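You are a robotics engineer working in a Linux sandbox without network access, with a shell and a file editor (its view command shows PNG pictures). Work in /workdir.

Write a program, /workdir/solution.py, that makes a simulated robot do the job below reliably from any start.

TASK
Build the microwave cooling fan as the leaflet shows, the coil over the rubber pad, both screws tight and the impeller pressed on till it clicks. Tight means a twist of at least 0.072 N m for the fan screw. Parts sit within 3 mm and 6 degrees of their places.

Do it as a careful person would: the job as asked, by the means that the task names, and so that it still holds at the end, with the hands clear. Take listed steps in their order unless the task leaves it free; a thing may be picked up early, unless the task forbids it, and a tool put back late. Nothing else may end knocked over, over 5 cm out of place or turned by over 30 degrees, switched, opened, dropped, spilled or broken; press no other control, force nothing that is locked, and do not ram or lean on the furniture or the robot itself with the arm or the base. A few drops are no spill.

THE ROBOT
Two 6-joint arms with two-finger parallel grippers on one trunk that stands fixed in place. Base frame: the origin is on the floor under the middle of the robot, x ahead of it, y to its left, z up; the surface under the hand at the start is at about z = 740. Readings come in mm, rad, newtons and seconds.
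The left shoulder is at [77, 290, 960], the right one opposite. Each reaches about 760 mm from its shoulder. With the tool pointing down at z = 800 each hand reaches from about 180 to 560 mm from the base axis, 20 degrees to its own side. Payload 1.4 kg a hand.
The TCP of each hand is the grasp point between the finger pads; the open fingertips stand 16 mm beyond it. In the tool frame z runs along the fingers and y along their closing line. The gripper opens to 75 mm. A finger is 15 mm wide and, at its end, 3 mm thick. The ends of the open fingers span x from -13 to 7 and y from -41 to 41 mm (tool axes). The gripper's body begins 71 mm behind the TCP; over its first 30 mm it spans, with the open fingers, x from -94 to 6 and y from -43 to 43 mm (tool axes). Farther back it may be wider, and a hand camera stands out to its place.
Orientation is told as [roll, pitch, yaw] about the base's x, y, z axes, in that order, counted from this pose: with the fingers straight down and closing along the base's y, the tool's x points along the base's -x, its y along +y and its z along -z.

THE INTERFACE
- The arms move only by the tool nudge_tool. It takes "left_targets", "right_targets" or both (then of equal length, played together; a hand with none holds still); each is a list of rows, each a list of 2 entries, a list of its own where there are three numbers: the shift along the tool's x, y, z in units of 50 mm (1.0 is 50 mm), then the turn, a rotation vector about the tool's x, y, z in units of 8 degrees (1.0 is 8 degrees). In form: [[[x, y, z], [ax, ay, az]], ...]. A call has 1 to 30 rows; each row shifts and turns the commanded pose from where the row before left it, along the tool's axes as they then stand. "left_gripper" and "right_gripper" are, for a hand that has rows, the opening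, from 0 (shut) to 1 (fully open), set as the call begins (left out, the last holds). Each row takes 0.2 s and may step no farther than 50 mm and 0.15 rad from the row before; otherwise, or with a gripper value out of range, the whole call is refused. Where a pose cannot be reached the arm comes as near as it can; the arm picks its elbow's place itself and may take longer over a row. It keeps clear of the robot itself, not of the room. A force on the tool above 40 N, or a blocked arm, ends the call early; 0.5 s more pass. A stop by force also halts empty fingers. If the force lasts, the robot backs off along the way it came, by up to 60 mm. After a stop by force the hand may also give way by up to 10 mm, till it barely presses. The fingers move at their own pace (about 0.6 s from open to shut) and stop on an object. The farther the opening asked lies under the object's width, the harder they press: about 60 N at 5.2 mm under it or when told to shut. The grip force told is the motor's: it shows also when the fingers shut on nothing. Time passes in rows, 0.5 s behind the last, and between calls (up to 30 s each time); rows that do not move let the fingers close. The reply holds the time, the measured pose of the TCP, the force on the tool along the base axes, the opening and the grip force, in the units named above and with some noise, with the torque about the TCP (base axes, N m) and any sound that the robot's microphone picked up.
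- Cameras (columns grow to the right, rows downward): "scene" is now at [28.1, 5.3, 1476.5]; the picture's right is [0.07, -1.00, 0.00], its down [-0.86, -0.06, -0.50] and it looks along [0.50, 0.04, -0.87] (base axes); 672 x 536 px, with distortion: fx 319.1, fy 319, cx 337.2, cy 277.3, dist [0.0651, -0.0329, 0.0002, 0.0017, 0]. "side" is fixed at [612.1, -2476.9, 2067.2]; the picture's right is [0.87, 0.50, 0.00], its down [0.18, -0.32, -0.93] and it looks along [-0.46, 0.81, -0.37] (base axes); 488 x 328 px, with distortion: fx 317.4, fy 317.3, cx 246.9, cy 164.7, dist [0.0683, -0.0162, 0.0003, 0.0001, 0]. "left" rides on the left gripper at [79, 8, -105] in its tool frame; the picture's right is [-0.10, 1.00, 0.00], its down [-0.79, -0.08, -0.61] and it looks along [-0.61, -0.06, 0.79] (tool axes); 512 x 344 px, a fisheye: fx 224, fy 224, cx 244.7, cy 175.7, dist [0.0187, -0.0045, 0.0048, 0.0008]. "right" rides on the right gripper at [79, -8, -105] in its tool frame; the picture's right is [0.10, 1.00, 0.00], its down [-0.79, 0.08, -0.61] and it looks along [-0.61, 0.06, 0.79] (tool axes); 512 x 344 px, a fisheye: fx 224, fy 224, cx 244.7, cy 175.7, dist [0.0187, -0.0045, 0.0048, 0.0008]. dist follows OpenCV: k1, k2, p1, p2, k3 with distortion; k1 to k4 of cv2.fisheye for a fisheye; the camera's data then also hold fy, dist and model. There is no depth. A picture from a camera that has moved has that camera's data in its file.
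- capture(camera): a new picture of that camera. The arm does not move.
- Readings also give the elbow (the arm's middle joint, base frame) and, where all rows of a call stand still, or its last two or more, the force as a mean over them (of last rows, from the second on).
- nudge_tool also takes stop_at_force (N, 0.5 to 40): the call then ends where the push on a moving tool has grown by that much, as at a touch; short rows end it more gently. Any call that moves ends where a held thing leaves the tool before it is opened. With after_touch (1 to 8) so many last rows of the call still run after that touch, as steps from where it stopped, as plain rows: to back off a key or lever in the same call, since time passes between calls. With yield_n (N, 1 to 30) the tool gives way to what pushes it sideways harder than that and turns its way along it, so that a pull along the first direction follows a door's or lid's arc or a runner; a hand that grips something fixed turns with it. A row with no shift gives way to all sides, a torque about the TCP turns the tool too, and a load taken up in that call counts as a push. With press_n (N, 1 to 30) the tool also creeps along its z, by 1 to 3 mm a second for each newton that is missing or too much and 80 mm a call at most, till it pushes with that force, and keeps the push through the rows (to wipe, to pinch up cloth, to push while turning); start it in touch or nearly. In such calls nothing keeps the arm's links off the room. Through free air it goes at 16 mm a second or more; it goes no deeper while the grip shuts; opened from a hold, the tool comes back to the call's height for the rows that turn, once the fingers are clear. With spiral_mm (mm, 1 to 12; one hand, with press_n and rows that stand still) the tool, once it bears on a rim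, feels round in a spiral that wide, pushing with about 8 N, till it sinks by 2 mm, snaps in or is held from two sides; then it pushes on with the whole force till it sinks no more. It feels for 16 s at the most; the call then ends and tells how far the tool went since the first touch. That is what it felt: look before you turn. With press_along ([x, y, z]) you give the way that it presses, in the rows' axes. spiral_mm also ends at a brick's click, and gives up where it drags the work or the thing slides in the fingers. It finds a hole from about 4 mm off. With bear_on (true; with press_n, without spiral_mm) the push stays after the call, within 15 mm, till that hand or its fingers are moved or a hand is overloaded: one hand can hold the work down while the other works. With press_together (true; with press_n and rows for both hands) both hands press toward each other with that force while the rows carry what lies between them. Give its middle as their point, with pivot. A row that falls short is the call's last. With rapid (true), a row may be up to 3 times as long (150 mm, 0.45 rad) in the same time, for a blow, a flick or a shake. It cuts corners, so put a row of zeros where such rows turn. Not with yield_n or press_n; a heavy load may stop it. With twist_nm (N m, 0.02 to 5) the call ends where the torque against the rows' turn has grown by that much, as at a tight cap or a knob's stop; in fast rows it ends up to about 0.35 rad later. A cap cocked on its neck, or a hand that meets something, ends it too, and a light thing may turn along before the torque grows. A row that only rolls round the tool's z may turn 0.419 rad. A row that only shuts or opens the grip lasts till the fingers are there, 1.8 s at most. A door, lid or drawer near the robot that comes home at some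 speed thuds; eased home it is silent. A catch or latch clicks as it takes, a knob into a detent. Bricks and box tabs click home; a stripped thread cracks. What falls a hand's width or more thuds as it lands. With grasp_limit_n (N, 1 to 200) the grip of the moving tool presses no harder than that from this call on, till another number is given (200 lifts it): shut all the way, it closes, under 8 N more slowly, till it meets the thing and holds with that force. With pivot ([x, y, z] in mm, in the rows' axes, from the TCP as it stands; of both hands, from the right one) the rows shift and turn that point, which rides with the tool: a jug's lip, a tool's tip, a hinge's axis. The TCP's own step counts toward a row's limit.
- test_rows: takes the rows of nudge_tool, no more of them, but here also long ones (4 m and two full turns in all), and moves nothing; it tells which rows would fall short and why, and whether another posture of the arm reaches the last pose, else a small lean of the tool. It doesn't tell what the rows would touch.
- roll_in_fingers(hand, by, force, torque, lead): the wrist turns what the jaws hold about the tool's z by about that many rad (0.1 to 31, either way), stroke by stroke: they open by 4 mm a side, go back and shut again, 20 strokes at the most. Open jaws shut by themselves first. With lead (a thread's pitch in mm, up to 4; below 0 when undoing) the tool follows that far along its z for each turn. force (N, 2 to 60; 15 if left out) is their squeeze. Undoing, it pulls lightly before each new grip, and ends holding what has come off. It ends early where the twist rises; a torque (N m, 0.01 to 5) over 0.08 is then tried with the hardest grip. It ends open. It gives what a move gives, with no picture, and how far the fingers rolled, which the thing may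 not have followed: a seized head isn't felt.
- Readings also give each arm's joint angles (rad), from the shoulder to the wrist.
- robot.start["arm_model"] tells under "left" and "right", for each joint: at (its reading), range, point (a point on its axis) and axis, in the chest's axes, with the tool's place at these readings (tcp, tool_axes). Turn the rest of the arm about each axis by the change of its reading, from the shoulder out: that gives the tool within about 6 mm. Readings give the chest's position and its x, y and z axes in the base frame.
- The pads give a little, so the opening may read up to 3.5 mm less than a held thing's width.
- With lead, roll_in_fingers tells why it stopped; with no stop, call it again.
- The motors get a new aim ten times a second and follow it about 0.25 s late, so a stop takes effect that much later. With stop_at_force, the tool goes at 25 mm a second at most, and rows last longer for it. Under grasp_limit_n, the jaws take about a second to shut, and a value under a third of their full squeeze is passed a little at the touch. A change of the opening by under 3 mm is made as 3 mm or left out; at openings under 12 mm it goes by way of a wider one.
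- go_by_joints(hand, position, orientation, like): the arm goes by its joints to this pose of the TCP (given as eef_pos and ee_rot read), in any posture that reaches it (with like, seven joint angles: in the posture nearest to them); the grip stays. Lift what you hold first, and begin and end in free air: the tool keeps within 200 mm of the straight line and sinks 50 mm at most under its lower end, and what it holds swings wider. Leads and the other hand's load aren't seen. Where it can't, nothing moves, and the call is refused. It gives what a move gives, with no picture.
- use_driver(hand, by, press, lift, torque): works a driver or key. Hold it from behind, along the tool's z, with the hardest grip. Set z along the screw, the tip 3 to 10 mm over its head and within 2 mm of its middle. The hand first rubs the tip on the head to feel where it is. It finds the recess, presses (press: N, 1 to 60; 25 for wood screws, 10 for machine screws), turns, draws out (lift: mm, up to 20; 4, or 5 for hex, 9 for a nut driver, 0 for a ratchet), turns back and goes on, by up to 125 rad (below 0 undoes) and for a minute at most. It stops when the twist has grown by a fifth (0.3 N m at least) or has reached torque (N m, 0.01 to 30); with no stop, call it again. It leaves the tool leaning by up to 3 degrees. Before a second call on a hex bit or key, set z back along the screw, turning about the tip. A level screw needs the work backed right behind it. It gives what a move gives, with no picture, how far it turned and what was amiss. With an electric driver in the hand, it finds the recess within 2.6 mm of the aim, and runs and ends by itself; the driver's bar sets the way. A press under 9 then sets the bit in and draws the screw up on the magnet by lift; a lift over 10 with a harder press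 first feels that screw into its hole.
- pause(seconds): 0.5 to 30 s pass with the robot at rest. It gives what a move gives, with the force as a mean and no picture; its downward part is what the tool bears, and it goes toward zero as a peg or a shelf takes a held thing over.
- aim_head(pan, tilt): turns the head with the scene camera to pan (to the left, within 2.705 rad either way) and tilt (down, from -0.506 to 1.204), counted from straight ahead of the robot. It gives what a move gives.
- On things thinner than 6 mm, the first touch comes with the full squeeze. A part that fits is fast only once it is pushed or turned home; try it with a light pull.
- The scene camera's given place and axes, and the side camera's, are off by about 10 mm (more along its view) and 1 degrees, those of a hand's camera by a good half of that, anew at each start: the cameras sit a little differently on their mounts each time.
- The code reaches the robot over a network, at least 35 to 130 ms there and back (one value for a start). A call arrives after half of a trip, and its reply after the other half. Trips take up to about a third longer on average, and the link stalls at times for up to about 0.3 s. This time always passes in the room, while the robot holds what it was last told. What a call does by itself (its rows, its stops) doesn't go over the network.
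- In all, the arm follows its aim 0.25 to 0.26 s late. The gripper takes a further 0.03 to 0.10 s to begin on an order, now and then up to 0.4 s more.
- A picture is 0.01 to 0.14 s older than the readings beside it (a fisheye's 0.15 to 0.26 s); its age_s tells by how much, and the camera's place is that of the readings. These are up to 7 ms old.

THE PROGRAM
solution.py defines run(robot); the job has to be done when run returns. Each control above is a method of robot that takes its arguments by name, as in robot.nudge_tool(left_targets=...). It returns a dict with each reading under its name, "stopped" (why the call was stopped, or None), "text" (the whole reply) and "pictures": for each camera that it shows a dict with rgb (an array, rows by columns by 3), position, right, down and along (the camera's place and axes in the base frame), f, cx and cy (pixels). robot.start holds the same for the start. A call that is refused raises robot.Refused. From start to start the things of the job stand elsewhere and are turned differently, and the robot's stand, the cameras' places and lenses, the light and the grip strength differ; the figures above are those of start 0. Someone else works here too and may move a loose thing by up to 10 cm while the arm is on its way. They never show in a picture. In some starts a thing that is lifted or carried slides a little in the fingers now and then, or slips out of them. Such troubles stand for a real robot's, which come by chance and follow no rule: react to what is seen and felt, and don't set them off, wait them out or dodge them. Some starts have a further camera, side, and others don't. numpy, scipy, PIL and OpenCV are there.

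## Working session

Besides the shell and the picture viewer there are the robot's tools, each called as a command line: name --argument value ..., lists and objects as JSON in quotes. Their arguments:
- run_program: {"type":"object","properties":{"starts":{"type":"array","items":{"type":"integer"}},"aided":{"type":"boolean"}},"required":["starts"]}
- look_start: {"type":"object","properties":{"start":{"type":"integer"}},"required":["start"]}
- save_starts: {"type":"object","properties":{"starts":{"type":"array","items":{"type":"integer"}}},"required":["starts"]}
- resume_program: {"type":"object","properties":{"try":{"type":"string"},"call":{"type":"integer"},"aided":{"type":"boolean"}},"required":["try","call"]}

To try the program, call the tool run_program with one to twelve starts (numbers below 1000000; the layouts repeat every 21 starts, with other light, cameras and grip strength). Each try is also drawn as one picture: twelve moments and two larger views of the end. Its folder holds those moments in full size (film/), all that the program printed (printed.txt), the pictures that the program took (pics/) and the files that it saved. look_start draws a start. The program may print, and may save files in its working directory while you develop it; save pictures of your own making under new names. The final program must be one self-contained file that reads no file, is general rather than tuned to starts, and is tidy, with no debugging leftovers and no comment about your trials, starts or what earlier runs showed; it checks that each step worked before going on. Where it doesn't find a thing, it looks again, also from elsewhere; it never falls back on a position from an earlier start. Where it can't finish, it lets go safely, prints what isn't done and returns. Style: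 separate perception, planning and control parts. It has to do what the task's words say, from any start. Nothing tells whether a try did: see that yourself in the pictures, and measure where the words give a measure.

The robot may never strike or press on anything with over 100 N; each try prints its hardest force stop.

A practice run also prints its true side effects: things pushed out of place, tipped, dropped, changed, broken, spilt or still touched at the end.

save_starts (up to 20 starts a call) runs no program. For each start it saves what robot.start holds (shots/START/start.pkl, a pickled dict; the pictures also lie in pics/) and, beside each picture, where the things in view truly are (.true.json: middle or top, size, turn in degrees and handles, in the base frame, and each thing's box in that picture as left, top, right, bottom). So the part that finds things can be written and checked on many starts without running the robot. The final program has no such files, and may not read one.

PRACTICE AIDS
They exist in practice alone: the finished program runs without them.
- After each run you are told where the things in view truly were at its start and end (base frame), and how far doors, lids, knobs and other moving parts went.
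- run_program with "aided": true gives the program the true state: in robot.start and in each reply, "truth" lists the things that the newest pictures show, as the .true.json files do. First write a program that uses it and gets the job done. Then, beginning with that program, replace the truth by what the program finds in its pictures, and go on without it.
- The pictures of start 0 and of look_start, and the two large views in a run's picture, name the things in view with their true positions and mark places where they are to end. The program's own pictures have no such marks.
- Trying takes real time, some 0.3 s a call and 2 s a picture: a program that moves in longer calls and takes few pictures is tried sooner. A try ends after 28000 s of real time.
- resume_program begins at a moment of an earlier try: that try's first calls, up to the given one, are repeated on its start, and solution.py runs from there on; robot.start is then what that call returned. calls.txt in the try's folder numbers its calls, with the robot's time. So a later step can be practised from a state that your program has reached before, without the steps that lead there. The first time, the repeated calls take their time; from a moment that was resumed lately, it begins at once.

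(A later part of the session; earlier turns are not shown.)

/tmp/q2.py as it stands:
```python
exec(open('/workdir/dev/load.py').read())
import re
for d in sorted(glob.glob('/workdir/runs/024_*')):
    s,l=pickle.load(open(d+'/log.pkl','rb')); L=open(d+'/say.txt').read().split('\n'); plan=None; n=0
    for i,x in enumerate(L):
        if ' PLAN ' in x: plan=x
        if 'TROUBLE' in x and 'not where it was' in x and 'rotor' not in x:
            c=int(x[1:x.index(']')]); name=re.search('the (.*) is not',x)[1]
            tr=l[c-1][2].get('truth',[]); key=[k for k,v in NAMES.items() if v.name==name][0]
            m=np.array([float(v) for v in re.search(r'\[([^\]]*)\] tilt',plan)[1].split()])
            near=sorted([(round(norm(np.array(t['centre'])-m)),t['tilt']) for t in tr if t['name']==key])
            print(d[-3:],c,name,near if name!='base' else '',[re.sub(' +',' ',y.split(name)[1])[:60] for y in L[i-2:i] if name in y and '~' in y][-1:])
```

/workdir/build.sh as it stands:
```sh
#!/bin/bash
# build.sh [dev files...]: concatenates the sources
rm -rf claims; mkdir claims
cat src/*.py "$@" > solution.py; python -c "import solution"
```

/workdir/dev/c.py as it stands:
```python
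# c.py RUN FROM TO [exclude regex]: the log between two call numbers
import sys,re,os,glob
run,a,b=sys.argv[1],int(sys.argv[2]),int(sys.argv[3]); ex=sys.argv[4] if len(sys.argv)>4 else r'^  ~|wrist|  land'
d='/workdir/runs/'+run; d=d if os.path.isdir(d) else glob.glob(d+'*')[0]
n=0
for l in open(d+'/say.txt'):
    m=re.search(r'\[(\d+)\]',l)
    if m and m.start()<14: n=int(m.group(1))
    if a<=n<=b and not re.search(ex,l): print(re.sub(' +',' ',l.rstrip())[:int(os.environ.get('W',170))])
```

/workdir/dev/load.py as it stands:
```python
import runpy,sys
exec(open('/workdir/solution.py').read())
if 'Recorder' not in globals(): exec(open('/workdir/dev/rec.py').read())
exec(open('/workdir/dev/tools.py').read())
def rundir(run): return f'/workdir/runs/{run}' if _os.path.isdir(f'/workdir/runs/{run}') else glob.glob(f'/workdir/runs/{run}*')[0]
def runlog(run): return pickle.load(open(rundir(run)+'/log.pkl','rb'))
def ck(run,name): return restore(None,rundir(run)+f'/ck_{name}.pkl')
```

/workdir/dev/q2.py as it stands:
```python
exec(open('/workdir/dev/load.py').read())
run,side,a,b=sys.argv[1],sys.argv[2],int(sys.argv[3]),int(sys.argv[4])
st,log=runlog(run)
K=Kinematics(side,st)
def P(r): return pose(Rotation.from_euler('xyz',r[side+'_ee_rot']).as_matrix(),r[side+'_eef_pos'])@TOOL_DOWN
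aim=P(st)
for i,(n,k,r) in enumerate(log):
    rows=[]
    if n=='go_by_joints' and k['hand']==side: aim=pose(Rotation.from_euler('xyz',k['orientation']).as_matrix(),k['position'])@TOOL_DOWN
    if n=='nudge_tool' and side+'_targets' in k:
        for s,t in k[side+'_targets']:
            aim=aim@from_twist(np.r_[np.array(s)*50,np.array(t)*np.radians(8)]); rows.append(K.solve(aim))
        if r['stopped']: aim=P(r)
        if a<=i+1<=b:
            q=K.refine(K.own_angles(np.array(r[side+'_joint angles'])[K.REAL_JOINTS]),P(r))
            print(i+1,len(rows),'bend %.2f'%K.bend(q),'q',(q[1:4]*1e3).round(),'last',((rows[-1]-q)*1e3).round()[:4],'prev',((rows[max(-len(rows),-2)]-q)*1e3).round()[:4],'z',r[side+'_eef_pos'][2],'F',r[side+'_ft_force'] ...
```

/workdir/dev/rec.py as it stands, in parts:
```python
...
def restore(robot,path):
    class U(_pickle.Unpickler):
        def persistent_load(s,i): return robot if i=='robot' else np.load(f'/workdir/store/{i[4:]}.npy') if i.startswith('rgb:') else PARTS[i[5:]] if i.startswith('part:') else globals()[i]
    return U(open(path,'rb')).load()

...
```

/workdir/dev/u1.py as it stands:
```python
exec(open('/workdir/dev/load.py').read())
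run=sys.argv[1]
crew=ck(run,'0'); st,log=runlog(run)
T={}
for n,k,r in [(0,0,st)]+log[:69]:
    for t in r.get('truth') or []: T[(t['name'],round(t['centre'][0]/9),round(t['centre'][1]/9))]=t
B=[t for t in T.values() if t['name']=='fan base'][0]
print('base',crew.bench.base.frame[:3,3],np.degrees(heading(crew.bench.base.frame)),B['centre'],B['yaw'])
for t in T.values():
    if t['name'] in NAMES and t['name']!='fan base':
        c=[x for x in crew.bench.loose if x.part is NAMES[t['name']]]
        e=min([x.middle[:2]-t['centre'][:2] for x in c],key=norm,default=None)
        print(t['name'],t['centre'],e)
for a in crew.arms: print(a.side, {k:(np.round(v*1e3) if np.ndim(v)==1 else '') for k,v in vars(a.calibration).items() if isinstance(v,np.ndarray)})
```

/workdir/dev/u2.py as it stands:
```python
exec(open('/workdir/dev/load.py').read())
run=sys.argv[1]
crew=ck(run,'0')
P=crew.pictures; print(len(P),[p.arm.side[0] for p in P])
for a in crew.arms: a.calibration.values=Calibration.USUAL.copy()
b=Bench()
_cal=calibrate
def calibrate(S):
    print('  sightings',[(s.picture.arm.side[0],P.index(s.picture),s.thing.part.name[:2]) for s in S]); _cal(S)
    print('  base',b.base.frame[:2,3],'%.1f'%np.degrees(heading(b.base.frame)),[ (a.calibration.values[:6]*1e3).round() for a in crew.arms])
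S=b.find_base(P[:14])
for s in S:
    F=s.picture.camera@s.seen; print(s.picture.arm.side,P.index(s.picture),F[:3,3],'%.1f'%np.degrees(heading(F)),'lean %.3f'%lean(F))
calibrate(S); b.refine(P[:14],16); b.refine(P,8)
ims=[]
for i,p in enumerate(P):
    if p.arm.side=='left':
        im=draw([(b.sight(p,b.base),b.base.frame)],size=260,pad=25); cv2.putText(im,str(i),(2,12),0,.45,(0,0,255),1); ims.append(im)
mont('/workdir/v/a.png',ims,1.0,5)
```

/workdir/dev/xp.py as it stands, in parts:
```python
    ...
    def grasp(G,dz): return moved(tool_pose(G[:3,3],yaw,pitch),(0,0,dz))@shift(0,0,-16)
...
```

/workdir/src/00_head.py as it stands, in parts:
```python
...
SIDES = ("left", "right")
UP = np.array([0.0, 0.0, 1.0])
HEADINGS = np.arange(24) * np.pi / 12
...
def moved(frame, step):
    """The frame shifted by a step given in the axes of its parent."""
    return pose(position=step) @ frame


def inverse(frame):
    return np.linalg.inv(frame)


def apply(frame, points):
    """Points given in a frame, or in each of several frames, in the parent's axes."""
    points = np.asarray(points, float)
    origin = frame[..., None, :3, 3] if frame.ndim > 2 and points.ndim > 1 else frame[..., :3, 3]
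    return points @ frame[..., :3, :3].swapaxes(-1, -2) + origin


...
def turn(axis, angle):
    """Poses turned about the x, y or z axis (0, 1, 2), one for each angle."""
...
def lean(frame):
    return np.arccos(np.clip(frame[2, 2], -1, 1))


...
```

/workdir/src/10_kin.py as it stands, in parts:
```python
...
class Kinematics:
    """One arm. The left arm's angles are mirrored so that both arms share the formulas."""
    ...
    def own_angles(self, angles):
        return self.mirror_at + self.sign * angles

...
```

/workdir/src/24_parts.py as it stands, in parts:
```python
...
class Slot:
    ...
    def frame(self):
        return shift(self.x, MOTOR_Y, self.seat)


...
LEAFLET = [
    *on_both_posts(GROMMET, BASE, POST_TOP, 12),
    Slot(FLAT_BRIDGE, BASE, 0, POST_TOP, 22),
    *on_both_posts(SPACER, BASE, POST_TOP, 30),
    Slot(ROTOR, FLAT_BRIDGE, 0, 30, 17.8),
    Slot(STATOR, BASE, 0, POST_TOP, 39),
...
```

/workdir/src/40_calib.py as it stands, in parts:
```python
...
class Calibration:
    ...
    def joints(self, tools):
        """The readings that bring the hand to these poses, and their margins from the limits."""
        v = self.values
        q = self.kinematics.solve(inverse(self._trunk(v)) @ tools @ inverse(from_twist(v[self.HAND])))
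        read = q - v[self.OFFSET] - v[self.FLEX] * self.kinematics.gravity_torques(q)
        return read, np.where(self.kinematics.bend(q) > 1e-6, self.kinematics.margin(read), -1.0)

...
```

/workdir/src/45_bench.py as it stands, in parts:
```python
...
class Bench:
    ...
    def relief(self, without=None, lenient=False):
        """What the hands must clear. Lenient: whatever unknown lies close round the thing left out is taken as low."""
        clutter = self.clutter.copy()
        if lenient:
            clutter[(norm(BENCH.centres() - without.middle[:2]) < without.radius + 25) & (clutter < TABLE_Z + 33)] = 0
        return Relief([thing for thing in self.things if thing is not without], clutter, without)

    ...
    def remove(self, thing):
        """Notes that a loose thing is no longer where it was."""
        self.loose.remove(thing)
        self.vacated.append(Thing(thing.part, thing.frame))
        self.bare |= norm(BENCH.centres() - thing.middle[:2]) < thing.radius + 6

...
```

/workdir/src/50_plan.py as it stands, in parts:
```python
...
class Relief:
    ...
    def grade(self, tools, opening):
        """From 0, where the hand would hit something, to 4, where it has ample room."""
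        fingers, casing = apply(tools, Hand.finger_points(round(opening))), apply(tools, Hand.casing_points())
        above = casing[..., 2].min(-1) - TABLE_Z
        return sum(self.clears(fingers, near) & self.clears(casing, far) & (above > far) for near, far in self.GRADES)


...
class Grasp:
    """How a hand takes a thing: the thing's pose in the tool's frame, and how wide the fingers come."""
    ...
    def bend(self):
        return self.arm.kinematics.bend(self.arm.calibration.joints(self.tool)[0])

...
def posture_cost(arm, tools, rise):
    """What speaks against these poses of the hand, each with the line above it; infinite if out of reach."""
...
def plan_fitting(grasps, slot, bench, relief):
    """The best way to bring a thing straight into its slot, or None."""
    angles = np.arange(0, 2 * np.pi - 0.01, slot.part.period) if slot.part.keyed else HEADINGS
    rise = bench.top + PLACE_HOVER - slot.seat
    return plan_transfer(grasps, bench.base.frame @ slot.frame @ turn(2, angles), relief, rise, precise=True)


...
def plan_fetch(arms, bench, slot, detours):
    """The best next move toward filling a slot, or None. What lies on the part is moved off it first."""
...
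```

```bash
cd /workdir; grep "PLAN\|TROUBLE\|stopped in" runs/025_start233/say.txt | sed 's/  */ /g' | cut -c1-170 | head -24; python - <<'E'
exec(open('/workdir/dev/load.py').read())
st,log=runlog('025_start233')
for i,(n,k,r) in enumerate(log):
    if r.get('stopped'): print(i+1,n,r['stopped'][:120],{a:np.round(b) for a,b in r.items() if 'eef' in a or 'ft_force' in a})
for t in st['truth']: print(t['name'],t['centre'],t['yaw'])
E
```

```text
[68] PLAN grommet right cost 0.5 [401.03 -30.18 745.25] tilt 0.00 0.00 J6 -1.3 1.6 bend 1.20 1.04 grip 18
[94] PLAN grommet right cost 2.1 [600.35 8.89 745.57] tilt 0.60 0.60 J6 -0.0 1.3 bend 0.56 1.04 grip 18
[157] PLAN flat bridge right cost 1.1 [343.33 5.88 745.58] tilt 0.20 0.20 J6 0.9 -0.9 bend 1.40 0.92 grip 18
[159] TROUBLE the flat bridge is not where it was
[166] PLAN flat bridge right cost 1.0 [427.01 -26.47 743.81] tilt 0.10 0.10 J6 0.6 -0.9 bend 0.99 0.77 grip 18
[194] PLAN spacer right cost 0.5 [ 406.65 -137.33 745.23] tilt 0.00 0.00 J6 -1.0 1.6 bend 1.45 0.98 grip 14
[220] PLAN spacer right cost 0.7 [ 363.18 -144.39 745.19] tilt 0.10 0.10 J6 -0.7 -1.6 bend 1.54 0.77 grip 14
 >> [239] nudge_tool stops so far: 1, the hardest at 40 N | stopped in row 5 (right hand): the force on the tool passed its limit at 40 N (the readings are from after the
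[239] TROUBLE the right arm was stopped: stopped in row 5 (right hand): the force on the tool passed its limit at 40 N (the readings are from after the stop); the command
 >> [241] nudge_tool stops so far: 2, the hardest at 40 N | stopped in row 6 (right hand): the force on the tool passed its limit at 40 N (the readings are from after the
[241] TROUBLE the right arm was stopped: stopped in row 6 (right hand): the force on the tool passed its limit at 40 N (the readings are from after the stop); the command
[250] PLAN spacer right cost 0.9 [390.77 -93.8 745.12] tilt 0.30 0.30 J6 -1.0 -1.2 bend 1.62 0.78 grip 14
[280] PLAN rotor right cost 1.5 [462.73 135.44 780.39] tilt 0.60 0.60 J6 -0.2 -1.3 bend 0.80 1.08 grip 6
[324] PLAN stator left relay stator cost 2.1 [382.54 222.52 753.43] tilt 0.01 0.03 J6 -1.5 0.3 bend 1.82 1.11 grip 59
[338] PLAN stator right cost 1.0 [378.86 38.15 754.61] tilt 0.10 0.23 J6 -1.2 0.6 bend 0.98 1.00 grip 59
[362] PLAN spacer right cost 1.0 [473.77 62.87 745.17] tilt 0.40 0.40 J6 -0.1 -1.3 bend 0.81 1.07 grip 14
[400] PLAN spacer left relay spacer cost 2.3 [631.15 277.73 744.97] tilt 0.50 0.50 J6 -0.1 0.4 bend 0.84 1.22 grip 14
[425] PLAN spacer right cost 0.9 [394.65 -93.42 745.12] tilt 0.30 0.30 J6 -1.0 -1.2 bend 1.60 0.81 grip 14
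[452] PLAN blue bridge right relay blue bridge cost 4.6 [626.65 -98.15 746.78] tilt 0.60 0.60 J6 1.9 1.5 bend 0.33 1.29 grip 18
[455] TROUBLE no blue bridge lies within reach
[458] TROUBLE no blue bridge lies within reach
[461] TROUBLE no blue bridge lies within reach
[464] TROUBLE no blue bridge lies within reach
[467] TROUBLE no blue bridge lies within reach
239 nudge_tool stopped in row 5 (right hand): the force on the tool passed its limit at 40 N (the readings are from after the stop); th {'left_eef_pos': array([242., 472., 953.]), 'left_ft_force': array([-0., -1.,  0.]), 'right_eef_pos': array([578., -76., 829.]), 'right_ft_force': array([ 0.,  1., -0.])}
241 nudge_tool stopped in row 6 (right hand): the force on the tool passed its limit at 40 N (the readings are from after the stop); th {'left_eef_pos': array([242., 472., 953.]), 'left_ft_force': array([ 0.,  0., -0.]), 'right_eef_pos': array([575., -73., 821.]), 'right_ft_force': array([0., 0., 0.])}
470 nudge_tool stopped in row 9 (right hand): the force on the tool passed its limit at 40 N (the readings are from after the stop); th {'left_eef_pos': array([240., 471., 949.]), 'left_ft_force': array([-1., -1., -0.]), 'right_eef_pos': array([604., -76., 830.]), 'right_ft_force': array([10.,  1., -1.])}
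fan base [528.0, -120.0, 776.0] 75.0
rubber grommet [412.0, -14.0, 745.0] -179.0
brass spacer [381.0, -130.0, 745.0] 8.0
brass spacer [479.0, 84.0, 745.0] -156.0
rubber grommet [608.0, 36.0, 745.0] 70.0
brass spacer [424.0, -120.0, 745.0] 161.0
flat bearing bridge [352.0, 19.0, 744.0] -178.0
fan rotor [466.0, 155.0, 781.0] 77.0
fan stator [381.0, 238.0, 754.0] -5.0
blue bearing bridge [641.0, -70.0, 746.0] -64.0
thrust collar [349.0, -39.0, 745.0] 50.0
fan impeller [597.0, -295.0, 753.0] -63.0
fan screw block [492.0, -300.0, 748.0] -90.0
stator rest [546.0, 210.0, 745.0] -90.0
rotor block [602.0, 90.0, 749.0] -90.0
green screwdriver [491.0, -437.0, 755.0] -22.0
```

```bash
cd /workdir; W=200 python dev/c.py 025_start233 228 250 'wrist|>>.*hardest at 40 N$' | head -30; python dev/q2.py 025_start233 right 232 242 | cut -c1-170;  python dev/q2.py 025_start233 right 468 471 | cut -c1-170
```

```text
 [228] contact above -0.0
 ~ [228] resight spacer q0.69 n74 d [-0.6 -0.4 -0.1] [0 0 0] colour 0.78
 [228] in hand error [2.04 0.13 0.85]
 land [230] [0.47 1.02 1.02] bend 1.51
 ~ [231] resight spacer q0.63 n74 d [ 0.4 0.5 -0. ] [0 0 0] colour 0.82
 [233] contact above 0.3
 ~ [233] resight spacer q0.60 n74 d [-0.6 -0.6 -0.1] [0 0 0] colour 0.69
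 [233] in hand error [ 1.29 -0.41 0.24]
 [234] closed 12.0 56.2 N [ 0.77 0. 17.55]
 [235] lifted 12.0 56.2 N
 ~ [237] held spacer q0.68 n43 d [-0.1 0. -0.7] [0 0 0] [ 0.71 0.02 16.83]
 ~ [237] base q0.72 n258 d [7.8 1.9 2.2] [7 5 1]
 [237] look: off entry [-0.77 3.22 20.57] turn [-22. -1. -3.] open 12.0
 land [238] [15.79 4.98 -3.87] bend 0.30
 >> [239] nudge_tool stops so far: 1, the hardest at 40 N | stopped in row 5 (right hand): the force on the tool passed its limit at 40 N (the readings are from after the stop); the commanded pose is 
[239] TROUBLE the right arm was stopped: stopped in row 5 (right hand): the force on the tool passed its limit at 40 N (the readings are from after the stop); the commanded pose is now the measured on
 truth: base [528.0, -120.0, 776.0] 75.0 0 spacer(34 -17 53 y150 t5) grommet(22 -2 17 y-100 t0) spacer(-23 -3 35 y-81 t0) bridge(-0 -2 26 y-180 t0)
 >> [241] nudge_tool stops so far: 2, the hardest at 40 N | stopped in row 6 (right hand): the force on the tool passed its limit at 40 N (the readings are from after the stop); the commanded pose is 
[241] TROUBLE the right arm was stopped: stopped in row 6 (right hand): the force on the tool passed its limit at 40 N (the readings are from after the stop); the commanded pose is now the measured on
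 truth: base [528.0, -120.0, 776.0] 75.0 0 spacer(37 -16 50 y149 t5) grommet(22 -2 17 y-100 t0) spacer(-23 -3 35 y-81 t0) bridge(-0 -2 26 y-180 t0)
 ~ [246] held spacer q0.70 n43 d [-0. -0. -0.2] [0 1 0] [ 0.67 -0.01 16.61]
[250] PLAN spacer right cost 0.9 [390.77 -93.8 745.12] tilt 0.30 0.30 J6 -1.0 -1.2 bend 1.62 0.78 grip 14
232 5 bend 1.51 q [ 747. 1754.  614.] last [-1. 53.  6. -9.] prev [-1. 53.  6. -9.] z 754.8 F [-3.2, -1.1, 8.3] | 
234 1 bend 1.51 q [ 750. 1752.  619.] last [ -1.  51.   9. -14.] prev [ -1.  51.   9. -14.] z 754.2 F [-3.0, -2.3, 9.0] | 
235 7 bend 1.48 q [ 699. 1722.  701.] last [ -0. -13.  12.  -1.] prev [ -0. -41.  -6.  20.] z 779.5 F [0.1, 0.4, -0.3] | 
236 26 bend 0.39 q [1123.  631. 1287.] last [ -0. -10.  26.  -0.] prev [-12.  24.   7.  21.] z 852.3 F [2.9, 0.8, -0.2] | 
238 7 bend 0.30 q [1209.  541. 1245.] last [  1. -23.  27.  51.] prev [-11.  12.   9.  73.] z 833.9 F [10.0, 2.3, 0.9] | 
239 6 bend 0.31 q [1222.  551. 1156.] last [   2.    9. -108.  165.] prev [   2.   44. -127.  186.] z 829.2 F [0.1, 0.9, -0.3] | 
240 2 bend 0.31 q [1244.  550. 1176.] last [  1. -25.   2. -21.] prev [  0. -23.   1. -20.] z 816.7 F [-0.5, -0.4, -2.0] | 
241 6 bend 0.34 q [1226.  578. 1137.] last [   1.   29. -110.  112.] prev [   1.   64. -129.  134.] z 820.9 F [0.2, 0.1, 0.3] | 
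242 2 bend 0.34 q [1221.  581. 1119.] last [ 1.  3. -2. 18.] prev [ 0.  3. -1. 18.] z 823.5 F [8.4, 1.8, -0.5] | 
468 2 bend 0.33 q [1333.  571. 1061.] last [  5. -34.  11. -23.] prev [  5. -36.  -7. -28.] z 811.0 F [8.6, 0.8, -1.5] | 
469 1 bend 0.34 q [1328.  584. 1044.] last [  6. -29.  -2.  -6.] prev [  6. -29.  -2.  -6.] z 810.7 F [3.3, -0.4, -0.6] | 
470 9 bend 0.36 q [1282.  604. 1079.] last [  18.   48. -209.  154.] prev [  18.   75. -218.  176.] z 830.0 F [9.5, 0.9, -1.1] | 
471 2 bend 0.33 q [1282.  574. 1067.] last [ 8.  3. 30.  5.] prev [ 4.  0. 33.  6.] z 839.8 F [-1.8, -1.0, -1.3] | 
```

```bash
cd /workdir; ./build.sh dev/rec.py; python dev/u1.py 025_start233 | cut -c1-200 | head -24; python dev/u2.py 025_start233 | tail -4; sed -n 1,103p src/10_kin.py | sed -n 20,103p; grep "base q" runs/025_start233/say.txt | sed 's/  */ /g' | cut -c1-70 | head -40 | paste - - 
```

```text
base [ 510.83 -142.92  740.  ] 72.0391563904112 [528.0, -120.0, 776.0] 75.0
rubber grommet [412.0, -14.0, 745.0] [-10.97 -16.18]
brass spacer [381.0, -130.0, 745.0] [-17.82 -14.39]
brass spacer [479.0, 84.0, 745.0] [ -5.23 -21.13]
rubber grommet [608.0, 36.0, 745.0] [ -7.65 -27.11]
brass spacer [424.0, -120.0, 745.0] [-17.35 -17.33]
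flat bearing bridge [352.0, 19.0, 744.0] [ -8.67 -13.12]
fan rotor [466.0, 155.0, 781.0] [ -3.27 -19.56]
fan stator [381.0, 238.0, 754.0] [  1.54 -15.48]
blue bearing bridge [641.0, -70.0, 746.0] [-14.35 -28.15]
thrust collar [349.0, -39.0, 745.0] [-12.38 -12.99]
fan impeller [597.0, -295.0, 753.0] [-27.23 -22.83]
brass spacer [623.0, 304.0, 745.0] [  8.15 -26.27]
fan screw [645.0, -137.0, 744.0] [-15.31 -28.82]
fan screw [407.0, -173.0, 744.0] [222.69   7.18]
left {'mount': '', 'values': array([ -67.,   -2.,   -2.,  -36.,  -40.,   -6.,    0.,    1.,    1.,    8.,   14.,    0., -958., -798., -318.,    5.,   -6.,    2., -233.,  718., 3867.,    3.,  -11.,
         -0.]), 'table_tint': array([ 135., -275.])}
right {'mount': '', 'values': array([  -60.,    -2.,    -5.,   111.,   -21.,    11.,     0.,     1.,     1.,     7.,    14.,     0., -1406.,   242.,    59.,    -1.,    -2.,    -0.,   232.,  -717.,
       -4024.,     2.,   -10.,    -0.]), 'table_tint': array([ 155., -295.])}
  sightings [('r', 10, 'ba'), ('r', 11, 'ba'), ('r', 8, 'ba'), ('l', 3, 'ba'), ('r', 7, 'ba'), ('l', 4, 'ba'), ('r', 13, 'ba'), ('l', 2, 'ba')]
  base [ 505.54 -139.01] 72.3 [array([-66.,  -3.,  -5., -36., -33.,  -2.]), array([-45.,  -1.,  12.,  93., -17.,  19.])]
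  sightings [('r', 23, 'ba'), ('l', 16, 'ba'), ('r', 21, 'ba'), ('l', 14, 'ba'), ('l', 17, 'ba'), ('r', 24, 'ba'), ('r', 22, 'ba'), ('l', 15, 'ba'), ('r', 10, 'ba'), ('r', 11, 'ba'), ('r', 8, 'ba'), ('l', 3, 'ba'), ('l', 18, 'ba'), ('r', 7, 'ba'), ('l', 4, 'ba'), ('r', 13, 'ba'), ('l', 2, 'ba')]
  base [ 508.73 -141.03] 72.3 [array([-68.,  -9., -14., -19., -41.,  -7.]), array([-53.,  -5.,  -4., 113., -19.,  15.])]
        self.limits = np.sort(self.own_angles(limits.T).T, axis=1)

    def own_angles(self, angles):
        return self.mirror_at + self.sign * angles

    def frames(self, q):
        """The frame after each joint, and the tool's."""
        q = np.moveaxis(np.asarray(q, float), -1, 0)
        right_angle = np.pi / 2
        out = [shift(*self.root) @ turn(2, q[0])]
        out.append(out[-1] @ shift(self.SHOULDER, 0, 0) @ turn(1, q[1]))
        out.append(out[-1] @ shift(0, 0, self.UPPER) @ turn(1, q[2] - right_angle))
        out.append(out[-1] @ shift(self.FORE[0], 0, self.FORE[1]) @ turn(1, q[3] - right_angle))
        out.append(out[-1] @ shift(0, 0, -self.WRIST) @ turn(0, right_angle - q[4]))
        out.append(out[-1] @ turn(2, -q[5]))
        out.append(out[-1] @ TOOL_DOWN @ shift(*self.HAND))
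        return out

    def forward(self, q):
        return self.frames(q)[-1]

    def jacobian(self, q, point=None):
        """How a point of the hand (rows 0 to 2) and the hand's turn (3 to 5) follow each joint."""
        frames = self.frames(q)
        point = frames[-1][..., :3, 3] if point is None else point
        axes = np.stack([sign * frame[..., :3, column] for frame, column, sign
                         in zip(frames, (2, 1, 1, 1, 0, 2), (1, 1, 1, 1, -1, -1))], -2)
        arms = np.stack([point - frame[..., :3, 3] for frame in frames[:6]], -2)
        return np.swapaxes(np.concatenate([np.cross(axes, arms), axes], -1), -1, -2)

    def solve(self, tools):
        """The joint angles for tool poses; the elbow is straight where they are out of reach."""
        axes = tools[..., :3, :3]
        wrist = tools[..., :3, 3] - axes @ self.HAND - self.root
        swing = np.arctan2(wrist[..., 1], wrist[..., 0])
        local = turn(2, -swing)[..., :3, :3] @ axes @ TOOL_DOWN[:3, :3]
        pitch = np.arctan2(local[..., 0, 2], local[..., 2, 2])
        sideways = np.arcsin(np.clip(-local[..., 1, 2], -1, 1))
        roll = np.arctan2(local[..., 1, 0], local[..., 1, 1])
        out = np.hypot(wrist[..., 0], wrist[..., 1]) - self.SHOULDER + self.WRIST * np.sin(pitch)
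        up = wrist[..., 2] + self.WRIST * np.cos(pitch)
        fore = norm(self.FORE)
        cosine = (out ** 2 + up ** 2 - self.UPPER ** 2 - fore ** 2) / (2 * self.UPPER * fore)
        bend = np.arccos(np.clip(cosine, -1, 1))
        shoulder = np.arctan2(out, up) - np.arctan2(fore * np.sin(bend), self.UPPER + fore * np.cos(bend))
        elbow = bend + np.arctan2(self.FORE[1], self.FORE[0])
        return np.stack([swing, shoulder, elbow, pitch - shoulder - elbow + np.pi, np.pi / 2 - sideways, -roll], -1)

    def within_limits(self, q):
        low, high = self.limits[:, 0] + 0.012, self.limits[:, 1] - 0.012
        low[2] = max(low[2], np.arctan2(self.FORE[1], self.FORE[0]) + 0.02)
        return np.clip(q, low, high)

    def bend(self, q):
        """How far the elbow is from being straight."""
        return q[..., 2] - np.arctan2(self.FORE[1], self.FORE[0])

    def margin(self, q):
        """How far (rad) the joints stay inside their limits, the elbow from being straight and the hand from the trunk."""
        x, y, z = np.moveaxis(apply(self.forward(q), Hand.CORNERS), -1, 0)
        trunk = (x - np.where(np.abs(y) > 420, 50, np.where(z < 955, 152, 112))).min(-1) / 400
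        return np.minimum.reduce([np.minimum(q - self.limits[:, 0], self.limits[:, 1] - q).min(-1), self.bend(q) / 3, trunk])

    def refine(self, q, tool):
        """Joint angles that agree best with both the angle readings and the finer pose reading."""
        here = self.forward(q)
        error = np.r_[tool[:3, 3] - here[:3, 3], rotation_vector(tool[:3, :3] @ here[:3, :3].T)]
        jacobian = self.jacobian(q)
        noise = np.diag([0.1] * 3 + [0.0007] * 3) ** 2 / 0.001 ** 2
        return q + jacobian.T @ np.linalg.solve(jacobian @ jacobian.T + noise, error)

    def gravity_torques(self, q):
        """Rough torque (N m) of the arm's weight on each joint."""
        frames = self.frames(q)
        at = [frame[..., :3, 3] for frame in frames]
        hand = (frames[6] @ np.array([-35.0, 0.0, -80.0, 1.0]))[..., :3]
        masses = ((1.47, (at[1] + at[2]) / 2, 2), (0.98, (at[2] + at[3]) / 2, 3),
                  (0.47, at[4], 4), (1.1, 0.35 * at[4] + 0.65 * hand, 6))
        torques = 0.0
        for mass, point, joints in masses:
            torques = torques - 9.81e-3 * mass * self.jacobian(q, point)[..., 2, :] * (np.arange(6) < joints)
        return torques


 ~ [80] base q0.78 n324 d [ 2.7 -0.1 -0.8] [5 8 1]	 ~ [82] base q0.77 n286 d [-0.8 0.1 -1. ] [2 8 1]
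 ~ [88] base q0.77 n306 d [ 2.1 -1.5 -0.8] [ 5 4 -4]	 ~ [90] base q0.71 n254 d [-0.1 0.8 -1.5] [1 5 2]
 ~ [94] base q0.74 n311 d [-0.8 0.4 -0.1] [ 6 7 -1]	 ~ [119] base q0.74 n304 d [-0.4 0.8 2.2] [ 7 11 -3]
 ~ [121] base q0.74 n302 d [-2.2 -1.1 -0.2] [ 2 17 0]	 ~ [124] base q0.75 n279 d [3. 1.6 0.2] [10 11 -3]
 ~ [127] base q0.72 n307 d [-1.1 -0.4 1.6] [ 5 12 5]	 ~ [133] base q0.74 n279 d [ 1.1 0.2 -0. ] [ 8 10 -2]
 ~ [136] base q0.71 n300 d [-0. -1.4 1.6] [ 7 11 -2]	 ~ [142] base q0.74 n281 d [0.4 2.2 0.4] [10 10 0]
 ~ [145] base q0.75 n281 d [ 0.6 -1.3 3.2] [7 5 2]	 ~ [151] base q0.74 n277 d [-1.8 1.2 -0.1] [10 12 -3]
 ~ [153] base q0.65 n184 d [ 0.4 -1.4 -0.2] [ 8 11 5]	 ~ [157] base q0.71 n294 d [0.5 1.2 2.7] [ 9 10 -1]
 ~ [179] base q0.74 n236 d [1.4 1.1 0.2] [5 3 0]	 ~ [183] base q0.76 n218 d [-0.8 -1.1 0.4] [-4 4 2]
 ~ [188] base q0.66 n259 d [-0.7 0.7 -0.8] [-6 9 -1]	 ~ [190] base q0.67 n246 d [ 2.3 -0.1 -0.6] [-4 3 -2]
 ~ [194] base q0.72 n293 d [-0.3 0. 0.5] [-7 4 1]	 ~ [205] base q0.73 n287 d [-2.4 -1.6 0.7] [7 6 7]
 ~ [209] base q0.75 n259 d [ 1.7 -1.7 1.2] [ 7 5 -4]	 ~ [214] base q0.73 n276 d [-1.8 0.7 -0.3] [ 3 10 2]
 ~ [216] base q0.69 n269 d [ 1.5 0.1 -0.4] [ 2 3 -1]	 ~ [220] base q0.71 n288 d [-0.6 0.2 1. ] [6 6 0]
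 ~ [237] base q0.72 n258 d [7.8 1.9 2.2] [7 5 1]	 ~ [262] base q0.73 n276 d [-7.1 0.7 1.3] [-6 2 -1]
 ~ [266] base q0.73 n262 d [-1.5 0.3 0.7] [-3 2 -1]	 ~ [268] base q0.71 n234 d [-1. -0.2 -3.5] [-5 8 2]
 ~ [276] base q0.63 n241 d [ 1.1 0.9 -1.7] [ 0 9 -1]	 ~ [280] base q0.74 n267 d [ 0.3 -0.2 0.5] [-2 2 3]
 ~ [291] base q0.71 n240 d [ 0.1 -1.2 1.7] [-9 -4 -1]	 ~ [295] base q0.71 n212 d [-0.5 -1.5 1.2] [-3 -5 0]
 ~ [301] base q0.70 n227 d [1.3 1.4 0.7] [ 7 -1 1]	 ~ [304] base q0.71 n236 d [-1.9 -0.1 1.5] [ 0 -1 -1]
 ~ [310] base q0.68 n244 d [0.9 0.9 0.4] [6 3 6]	 ~ [313] base q0.69 n223 d [-1. 0.7 1.3] [ 2 -2 -3]
 ~ [318] base q0.67 n234 d [-0.8 0.1 0.3] [7 9 4]	 ~ [320] base q0.69 n235 d [0.3 0.6 0.7] [2 6 0]
```

```bash
cd /workdir; cat > dev/u3.py <<'E'
exec(open('/workdir/dev/load.py').read())
c=ck('025_start233','4'); b=c.bench; slot=LEAFLET[4]
tr=plan_fetch(c.arms,b,slot,0); g=tr.grasp; a=g.arm
def show(tr):
    tool=tr.goal@inverse(tr.grasp.held)
    q=a.calibration.joints(np.array([tool,moved(tool,62*UP)]))[0]
    print('cost %.2f'%tr.cost,tool[:3,3],q,a.kinematics.bend(q),'tilt',np.pi-lean(tool))
show(tr)
b.remove(g.thing)
G=Grasp(a,g.thing,g.grip,g.in_hand)
show(plan_fitting([G],slot,b,b.relief()))
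for h in HEADINGS:
    tool=b.base.frame@slot.frame@turn(2,h)@inverse(g.in_hand); cst,q=posture_cost(a,tool[None],62)
    print('%.2f cost %.2f J6 %.2f bend %.2f %.2f grade %d'%(h,cst[0],q[0,5],a.kinematics.bend(q[0]),a.kinematics.bend(a.calibration.joints(moved(tool,62*UP))[0]),b.relief().grade(moved(tool,4*UP)[None],21)[0]))
E
python dev/u3.py; python - <<'E'
exec(open('/workdir/dev/load.py').read())
st,log=runlog('025_start233')
K=Kinematics('right',st)
for i in (234,235,237):
    r=log[i][2]; print(K.own_angles(np.array(r['right_joint angles'])[K.REAL_JOINTS]))
E
```

```text
cost 0.66 [ 523.59 -121.88  787.27] [[ 0.55  1.06  1.01  0.97  1.69 -1.56]
 [ 0.55  1.01  0.87  1.16  1.69 -1.56]] [0.77 0.63] tilt 0.10000724064452182
cost 0.55 [ 523.59 -121.88  787.27] [[ 0.55  1.06  1.01  0.97  1.69 -1.56]
 [ 0.55  1.01  0.87  1.16  1.69 -1.56]] [0.77 0.63] tilt 0.10000724064452182
0.00 cost inf J6 -2.11 bend 1.06 0.96 grade 3
0.26 cost inf J6 -2.39 bend 1.17 1.07 grade 3
0.52 cost inf J6 -2.68 bend 1.24 1.14 grade 3
0.79 cost inf J6 -2.97 bend 1.27 1.18 grade 3
1.05 cost inf J6 3.01 bend 1.28 1.18 grade 3
1.31 cost inf J6 2.72 bend 1.25 1.15 grade 0
1.57 cost inf J6 2.43 bend 1.18 1.08 grade 0
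1.83 cost inf J6 2.14 bend 1.09 0.98 grade 3
2.09 cost 1.61 J6 1.86 bend 0.96 0.84 grade 0
2.36 cost 0.20 J6 1.60 bend 0.80 0.67 grade 0
2.62 cost 0.93 J6 1.34 bend 0.61 0.42 grade 2
2.88 cost inf J6 1.08 bend 0.33 0.00 grade 3
3.14 cost inf J6 0.84 bend 0.00 0.00 grade 3
3.40 cost inf J6 0.60 bend 0.00 0.00 grade 3
3.67 cost inf J6 0.36 bend 0.00 0.00 grade 3
3.93 cost inf J6 0.13 bend 0.00 0.00 grade 3
4.19 cost inf J6 -0.10 bend 0.00 0.00 grade 2
4.45 cost inf J6 -0.34 bend 0.00 0.00 grade 3
4.71 cost inf J6 -0.57 bend 0.00 0.00 grade 3
4.97 cost inf J6 -0.81 bend 0.00 0.00 grade 3
5.24 cost inf J6 -1.06 bend 0.25 0.00 grade 3
5.50 cost 1.33 J6 -1.31 bend 0.56 0.35 grade 2
5.76 cost 0.25 J6 -1.56 bend 0.77 0.63 grade 3
6.02 cost 1.25 J6 -1.83 bend 0.93 0.81 grade 3
[ 0.66  0.7   1.72  0.7   1.65 -0.74]
[0.3  1.12 0.63 1.29 1.5  1.34]
[0.3  1.21 0.54 1.24 1.48 1.33]
```

```bash
cd /workdir; cat >> dev/u3.py <<'E'
f=sorted(glob.glob(rundir('025_start233')+'/seen/0237*.pkl'))[0]
tag,sight,fit,before=restore(None,f); print(tag,before,g.in_hand)
G=Grasp(a,g.thing,g.grip,before)
show(plan_fitting([G],slot,b,b.relief()))
for h in HEADINGS:
    tool=b.base.frame@slot.frame@turn(2,h)@inverse(before); cst,q=posture_cost(a,tool[None],62)
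    if np.isfinite(cst): print('%.2f cost %.2f J6 %.2f bend %.2f %.2f grade %d'%(h,cst[0],q[0,5],a.kinematics.bend(q[0]),a.kinematics.bend(a.calibration.joints(moved(tool,62*UP))[0]),b.relief().grade(moved(tool,4*UP)[None],21)[0]))
E
python dev/u3.py | tail -18
```

```text
5.50 cost 1.33 J6 -1.31 bend 0.56 0.35 grade 2
5.76 cost 0.25 J6 -1.56 bend 0.77 0.63 grade 3
6.02 cost 1.25 J6 -1.83 bend 0.93 0.81 grade 3
held spacer [[-0.26 -0.96  0.1   0.77]
 [-0.97  0.26 -0.    0.  ]
 [-0.02 -0.09 -1.   17.55]
 [ 0.    0.    0.    1.  ]] [[-0.26 -0.96  0.1  -0.53]
 [-0.97  0.26 -0.   -0.  ]
 [-0.03 -0.1  -1.   17.3 ]
 [ 0.    0.    0.    1.  ]]
cost 1.29 [ 525.25 -125.14  787.39] [[0.31 1.15 0.84 1.07 1.49 1.33]
 [0.31 1.12 0.66 1.29 1.49 1.33]] [0.6  0.42] tilt 0.09620713757219779
2.09 cost 1.58 J6 1.86 bend 0.96 0.84 grade 0
2.36 cost 0.20 J6 1.59 bend 0.80 0.67 grade 0
2.62 cost 0.95 J6 1.33 bend 0.60 0.42 grade 3
5.50 cost 1.34 J6 -1.31 bend 0.56 0.35 grade 2
5.76 cost 0.25 J6 -1.56 bend 0.77 0.62 grade 2
6.02 cost 1.25 J6 -1.83 bend 0.93 0.81 grade 2
```

```bash
cd /workdir; python dev/q2.py 025_start233 right 453 471 | cut -c1-170; python - <<'E'
exec(open('/workdir/dev/load.py').read())
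st,log=runlog('025_start233')
K=Kinematics('right',st); print(K.limits)
for i in (237,238,457,469): print(log[i][2]['text'][:900].replace('\n',' | ')); print()
E
```

```text
453 30 bend 0.31 q [1400.  552.  874.] last [ -7.  10.   3. -24.] prev [ -6.   7.   5. -23.] z 790.1 F [-1.2, 0.1, 0.7] | 
454 4 bend 0.36 q [1377.  601.  869.] last [  5.   7. -37.   1.] prev [-15.  35. -46. -21.] z 788.3 F [-23.5, -3.4, 1.4] | 
456 2 bend 0.36 q [1426.  596.  887.] last [  5. -47.   7. -25.] prev [  5. -44. -12. -21.] z 760.3 F [8.9, 0.6, -3.8] | 
457 1 bend 0.32 q [1415.  565.  872.] last [  5. -35.  38. -10.] prev [  5. -35.  38. -10.] z 777.9 F [10.3, 0.6, -0.3] | 
458 7 bend 0.35 q [1353.  588.  891.] last [  5.  32. -35.  23.] prev [  5. -17. -44.  44.] z 804.9 F [-8.7, -1.5, 0.8] | 
459 2 bend 0.34 q [1380.  582.  903.] last [  5. -25.   8. -21.] prev [  5. -10. -11.  -5.] z 790.3 F [6.6, 0.8, -1.5] | 
460 1 bend 0.35 q [1372.  592.  886.] last [  5. -17.  -2.  -4.] prev [  5. -17.  -2.  -4.] z 793.3 F [2.8, 0.2, -0.6] | 
461 6 bend 0.34 q [1326.  576.  906.] last [ 5. 28.  2. 14.] prev [  5. -20.  -8.  36.] z 823.6 F [-10.0, -2.1, 0.9] | 
462 2 bend 0.33 q [1352.  570.  915.] last [  5. -24.   6. -19.] prev [  5. -11.   6.  -7.] z 809.2 F [6.7, 0.4, -3.2] | 
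463 1 bend 0.33 q [1351.  573.  914.] last [  5. -23.   3. -17.] prev [  5. -23.   3. -17.] z 809.2 F [3.6, 1.3, -0.8] | 
464 6 bend 0.36 q [1305.  599.  925.] last [  4.  34. -52.  29.] prev [  4. -14. -62.  51.] z 826.5 F [-6.6, -1.1, 0.5] | 
465 2 bend 0.36 q [1325.  602.  935.] last [  6. -18.   0. -19.] prev [  5.  -2. -28.  -0.] z 813.4 F [7.3, 1.2, -0.7] | 
466 1 bend 0.39 q [1327.  628.  911.] last [  5. -20. -26.   5.] prev [  5. -20. -26.   5.] z 805.7 F [9.4, 1.0, -1.7] | 
467 9 bend 0.34 q [1296.  580. 1045.] last [  5.  -1. -34. -18.] prev [  5. -49. -43.   4.] z 830.1 F [-15.8, -2.4, -1.5] | 
468 2 bend 0.33 q [1333.  571. 1061.] last [  5. -34.  11. -23.] prev [  5. -36.  -7. -28.] z 811.0 F [8.6, 0.8, -1.5] | 
469 1 bend 0.34 q [1328.  584. 1044.] last [  6. -29.  -2.  -6.] prev [  6. -29.  -2.  -6.] z 810.7 F [3.3, -0.4, -0.6] | 
470 9 bend 0.36 q [1282.  604. 1079.] last [  18.   48. -209.  154.] prev [  18.   75. -218.  176.] z 830.0 F [9.5, 0.9, -1.1] | 
471 2 bend 0.33 q [1282.  574. 1067.] last [ 8.  3. 30.  5.] prev [ 4.  0. 33.  6.] z 839.8 F [-1.8, -1.0, -1.3] | 
[[-2.58  3.02]
 [-1.54  2.06]
 [ 0.03  3.05]
 [-1.54  1.54]
 [ 0.03  3.11]
 [-2.06  2.06]]
t: 418.9 | left_eef_pos: [241.8, 472.3, 953.1] | left_ee_rot: [-0.032, 0.035, 0.564] | left_ft_force: [-0.6, -1.2, 0.1] | left_moment: [0.0, 0.03, 0.02] | left_gripper_width: 75.2 | left_gripper_force: 0.1 | left_joint angles: [-0.744, 0.126, 0.0, 1.806, 1.251, 1.546, -0.18] | left_elbow: [99.2, 336.0, 1222.0] | right_eef_pos: [561.2, -84.2, 833.9] | right_ee_rot: [0.164, 0.054, -1.017] | right_ft_force: [10.0, 2.3, 0.9] | right_moment: [-0.01, 0.04, 0.04] | right_gripper_width: 12.0 | right_gripper_force: 56.1 | right_joint angles: [0.3, 1.21, 0.0, 0.541, 1.244, 1.478, 1.328] | right_elbow: [315.0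, -221.0, 1053.1] | right joints allow a turn about the tool's z of: [0.698, -0.175] | chest position: [-0.0, 0.0, 960.1] | chest axes: [[1.0, 0.0, 0.0], [0.0, 1.0, 0.0], [0.0, 0.0, 1.0]]

t: 420.4 | left_eef_pos: [241.8, 472.3, 953.1] | left_ee_rot: [-0.032, 0.035, 0.564] | left_ft_force: [-0.5, -0.9, 0.1] | left_moment: [0.0, -0.01, -0.01] | left_gripper_width: 75.2 | left_gripper_force: 0.0 | left_joint angles: [-0.744, 0.126, 0.0, 1.806, 1.251, 1.546, -0.18] | left_elbow: [99.2, 336.0, 1222.0] | right_eef_pos: [577.8, -75.7, 829.2] | right_ee_rot: [0.232, 0.065, -1.047] | right_ft_force: [0.1, 0.9, -0.3] | right_moment: [-0.02, 0.08, -0.03] | right_gripper_width: 12.0 | right_gripper_force: 56.5 | right_joint angles: [0.3, 1.222, 0.0, 0.55, 1.155, 1.457, 1.367] | right_elbow: [315.9, -221.0, 1050.0] | right joints allow a turn about the tool's z of: [0.698, -0.175] | chest position: [-0.0, 0.0, 960.1] | chest axes: [[1.0, 0.0, 0.0], [0.0, 1.0, 0.0], [0.0, 0.0, 1.0]] | stops so far: 1, the hardest at 40 N | stopped in row 5 (right hand): the force on the tool passed its limit at 40 N (the readings are from afte

t: 789.0 | left_eef_pos: [240.0, 471.3, 949.0] | left_ee_rot: [-0.033, 0.037, 0.564] | left_ft_force: [-0.1, -0.2, -0.1] | left_moment: [0.01, -0.01, 0.0] | left_gripper_width: 30.4 | left_gripper_force: 0.1 | left_joint angles: [-0.745, 0.12, 0.0, 1.827, 1.236, 1.545, -0.182] | left_elbow: [98.1, 335.0, 1222.0] | right_eef_pos: [628.0, -65.5, 804.9] | right_ee_rot: [0.124, 0.618, -1.623] | right_ft_force: [-8.7, -1.5, 0.8] | right_moment: [0.03, -0.06, 0.03] | right_gripper_width: 50.4 | right_gripper_force: 0.2 | right_joint angles: [0.19, 1.353, 0.0, 0.588, 0.892, 1.014, 1.943] | right_elbow: [333.0, -247.0, 1017.1] | right joints allow a turn about the tool's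 z of: [0.0, -0.175] | chest position: [-0.0, 0.0, 960.1] | chest axes: [[1.0, 0.0, 0.0], [0.0, 1.0, 0.0], [0.0, 0.0, 1.0]] | stops so far: 2, the hardest at 40 N

t: 806.4 | left_eef_pos: [240.0, 471.2, 949.0] | left_ee_rot: [-0.033, 0.037, 0.564] | left_ft_force: [-1.3, -0.8, -0.4] | left_moment: [0.01, -0.02, -0.01] | left_gripper_width: 30.4 | left_gripper_force: 0.2 | left_joint angles: [-0.745, 0.122, 0.0, 1.827, 1.236, 1.545, -0.182] | left_elbow: [98.1, 335.0, 1222.0] | right_eef_pos: [603.8, -75.6, 830.0] | right_ee_rot: [-0.052, 0.592, -1.754] | right_ft_force: [9.5, 0.9, -1.1] | right_moment: [-0.03, 0.11, 0.01] | right_gripper_width: 75.2 | right_gripper_force: 0.1 | right_joint angles: [0.18, 1.283, 0.0, 0.604, 1.079, 1.002, 1.969] | right_elbow: [329.2, -251.0, 1034.8] | right joints allow a turn about the tool's z of: [0.0, -0.175] | chest position: [-0.0, 0.0, 960.1] | chest axes: [[1.0, 0.0, 0.0], [0.0, 1.0, 0.0], [0.0, 0.0, 1.0]] | stops so far: 3, the hardest at 40 N | stopped in row 9 (right hand): the force on the tool passed its limit at 40 N (the readings are from af
```

```bash
cd /workdir; cat > dev/u4.py <<'E'
exec(open('/workdir/dev/load.py').read())
run=sys.argv[1]; c=ck(run,sys.argv[2]); a=c.arms[SIDES.index(sys.argv[3])]; K=a.kinematics
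st,log=runlog(run)
for i in map(int,sys.argv[5:]):
    r=log[i-1][2]
    if a.side+'_eef_pos' not in r: print(i,'capture',[(t['name'],t['centre']) for t in r['truth'] if sys.argv[4] in t['name'] and t['centre'][2]>760]); continue
    q=K.own_angles(np.array(r[a.side+'_joint angles'])[K.REAL_JOINTS]); T=a.calibration.tool(q)
    print(i,q,'read',r[a.side+'_eef_pos'],'cal',T[:3,3],apply(T,(0,0,12.5)),[(t['centre']) for t in r.get('truth') or [] if sys.argv[4] in t['name'] and t['centre'][2]>760])
E
python dev/u4.py 025_start233 4 right spacer 204 208 215 236 237 238 239 240 241 242
```

```text
204 [0.27 0.87 1.1  1.07 1.61 1.55] read [526.6, -132.8, 849.3] cal [ 510.19 -164.93  847.47] [ 510.17 -165.2   834.97] [[525.0, -141.0, 834.0]]
208 [0.26 0.9  1.1  1.04 1.6  1.53] read [529.6, -133.7, 834.3] cal [ 513.53 -166.08  833.05] [ 513.47 -166.24  820.55] [[527.0, -142.0, 819.0]]
215 [0.26 0.95 1.21 0.89 1.6  1.53] read [526.0, -135.3, 787.5] cal [ 509.97 -167.17  785.76] [ 509.84 -167.36  773.27] [[525.0, -143.0, 775.0]]
236 [0.3  1.12 0.63 1.29 1.5  1.34] read [542.6, -89.8, 852.3] cal [ 529.55 -124.75  851.78] [ 529.18 -123.66  839.34] [[533.0, -100.0, 836.0], [525.0, -143.0, 775.0]]
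237 capture [('brass spacer', [533.0, -100.0, 836.0]), ('brass spacer', [525.0, -143.0, 775.0])]
238 [0.3  1.21 0.54 1.24 1.48 1.33] read [561.2, -84.2, 833.9] cal [ 548.87 -119.72  831.86] [ 549.02 -118.27  819.44] [[549.0, -96.0, 816.0], [525.0, -143.0, 775.0]]
239 [0.3  1.22 0.55 1.16 1.46 1.37] read [577.8, -75.7, 829.2] cal [ 566.06 -111.74  825.49] [ 566.94 -109.85  813.16] [[553.0, -91.0, 793.0], [525.0, -143.0, 775.0]]
240 [0.3  1.24 0.55 1.18 1.46 1.37] read [570.6, -77.7, 816.7] cal [ 558.52 -113.59  814.  ] [ 558.9  -111.83  801.63] [[555.0, -90.0, 797.0], [525.0, -143.0, 775.0]]
241 [0.3  1.23 0.58 1.14 1.44 1.39] read [575.3, -73.4, 820.9] cal [ 563.87 -110.46  817.92] [ 564.54 -108.41  805.61] [[553.0, -88.0, 790.0], [525.0, -143.0, 775.0]]
242 [0.3  1.22 0.58 1.12 1.44 1.39] read [579.5, -72.0, 823.5] cal [ 567.69 -108.43  819.99] [ 568.61 -106.31  807.7 ] [[572.0, -82.0, 809.0], [525.0, -143.0, 775.0]]
```

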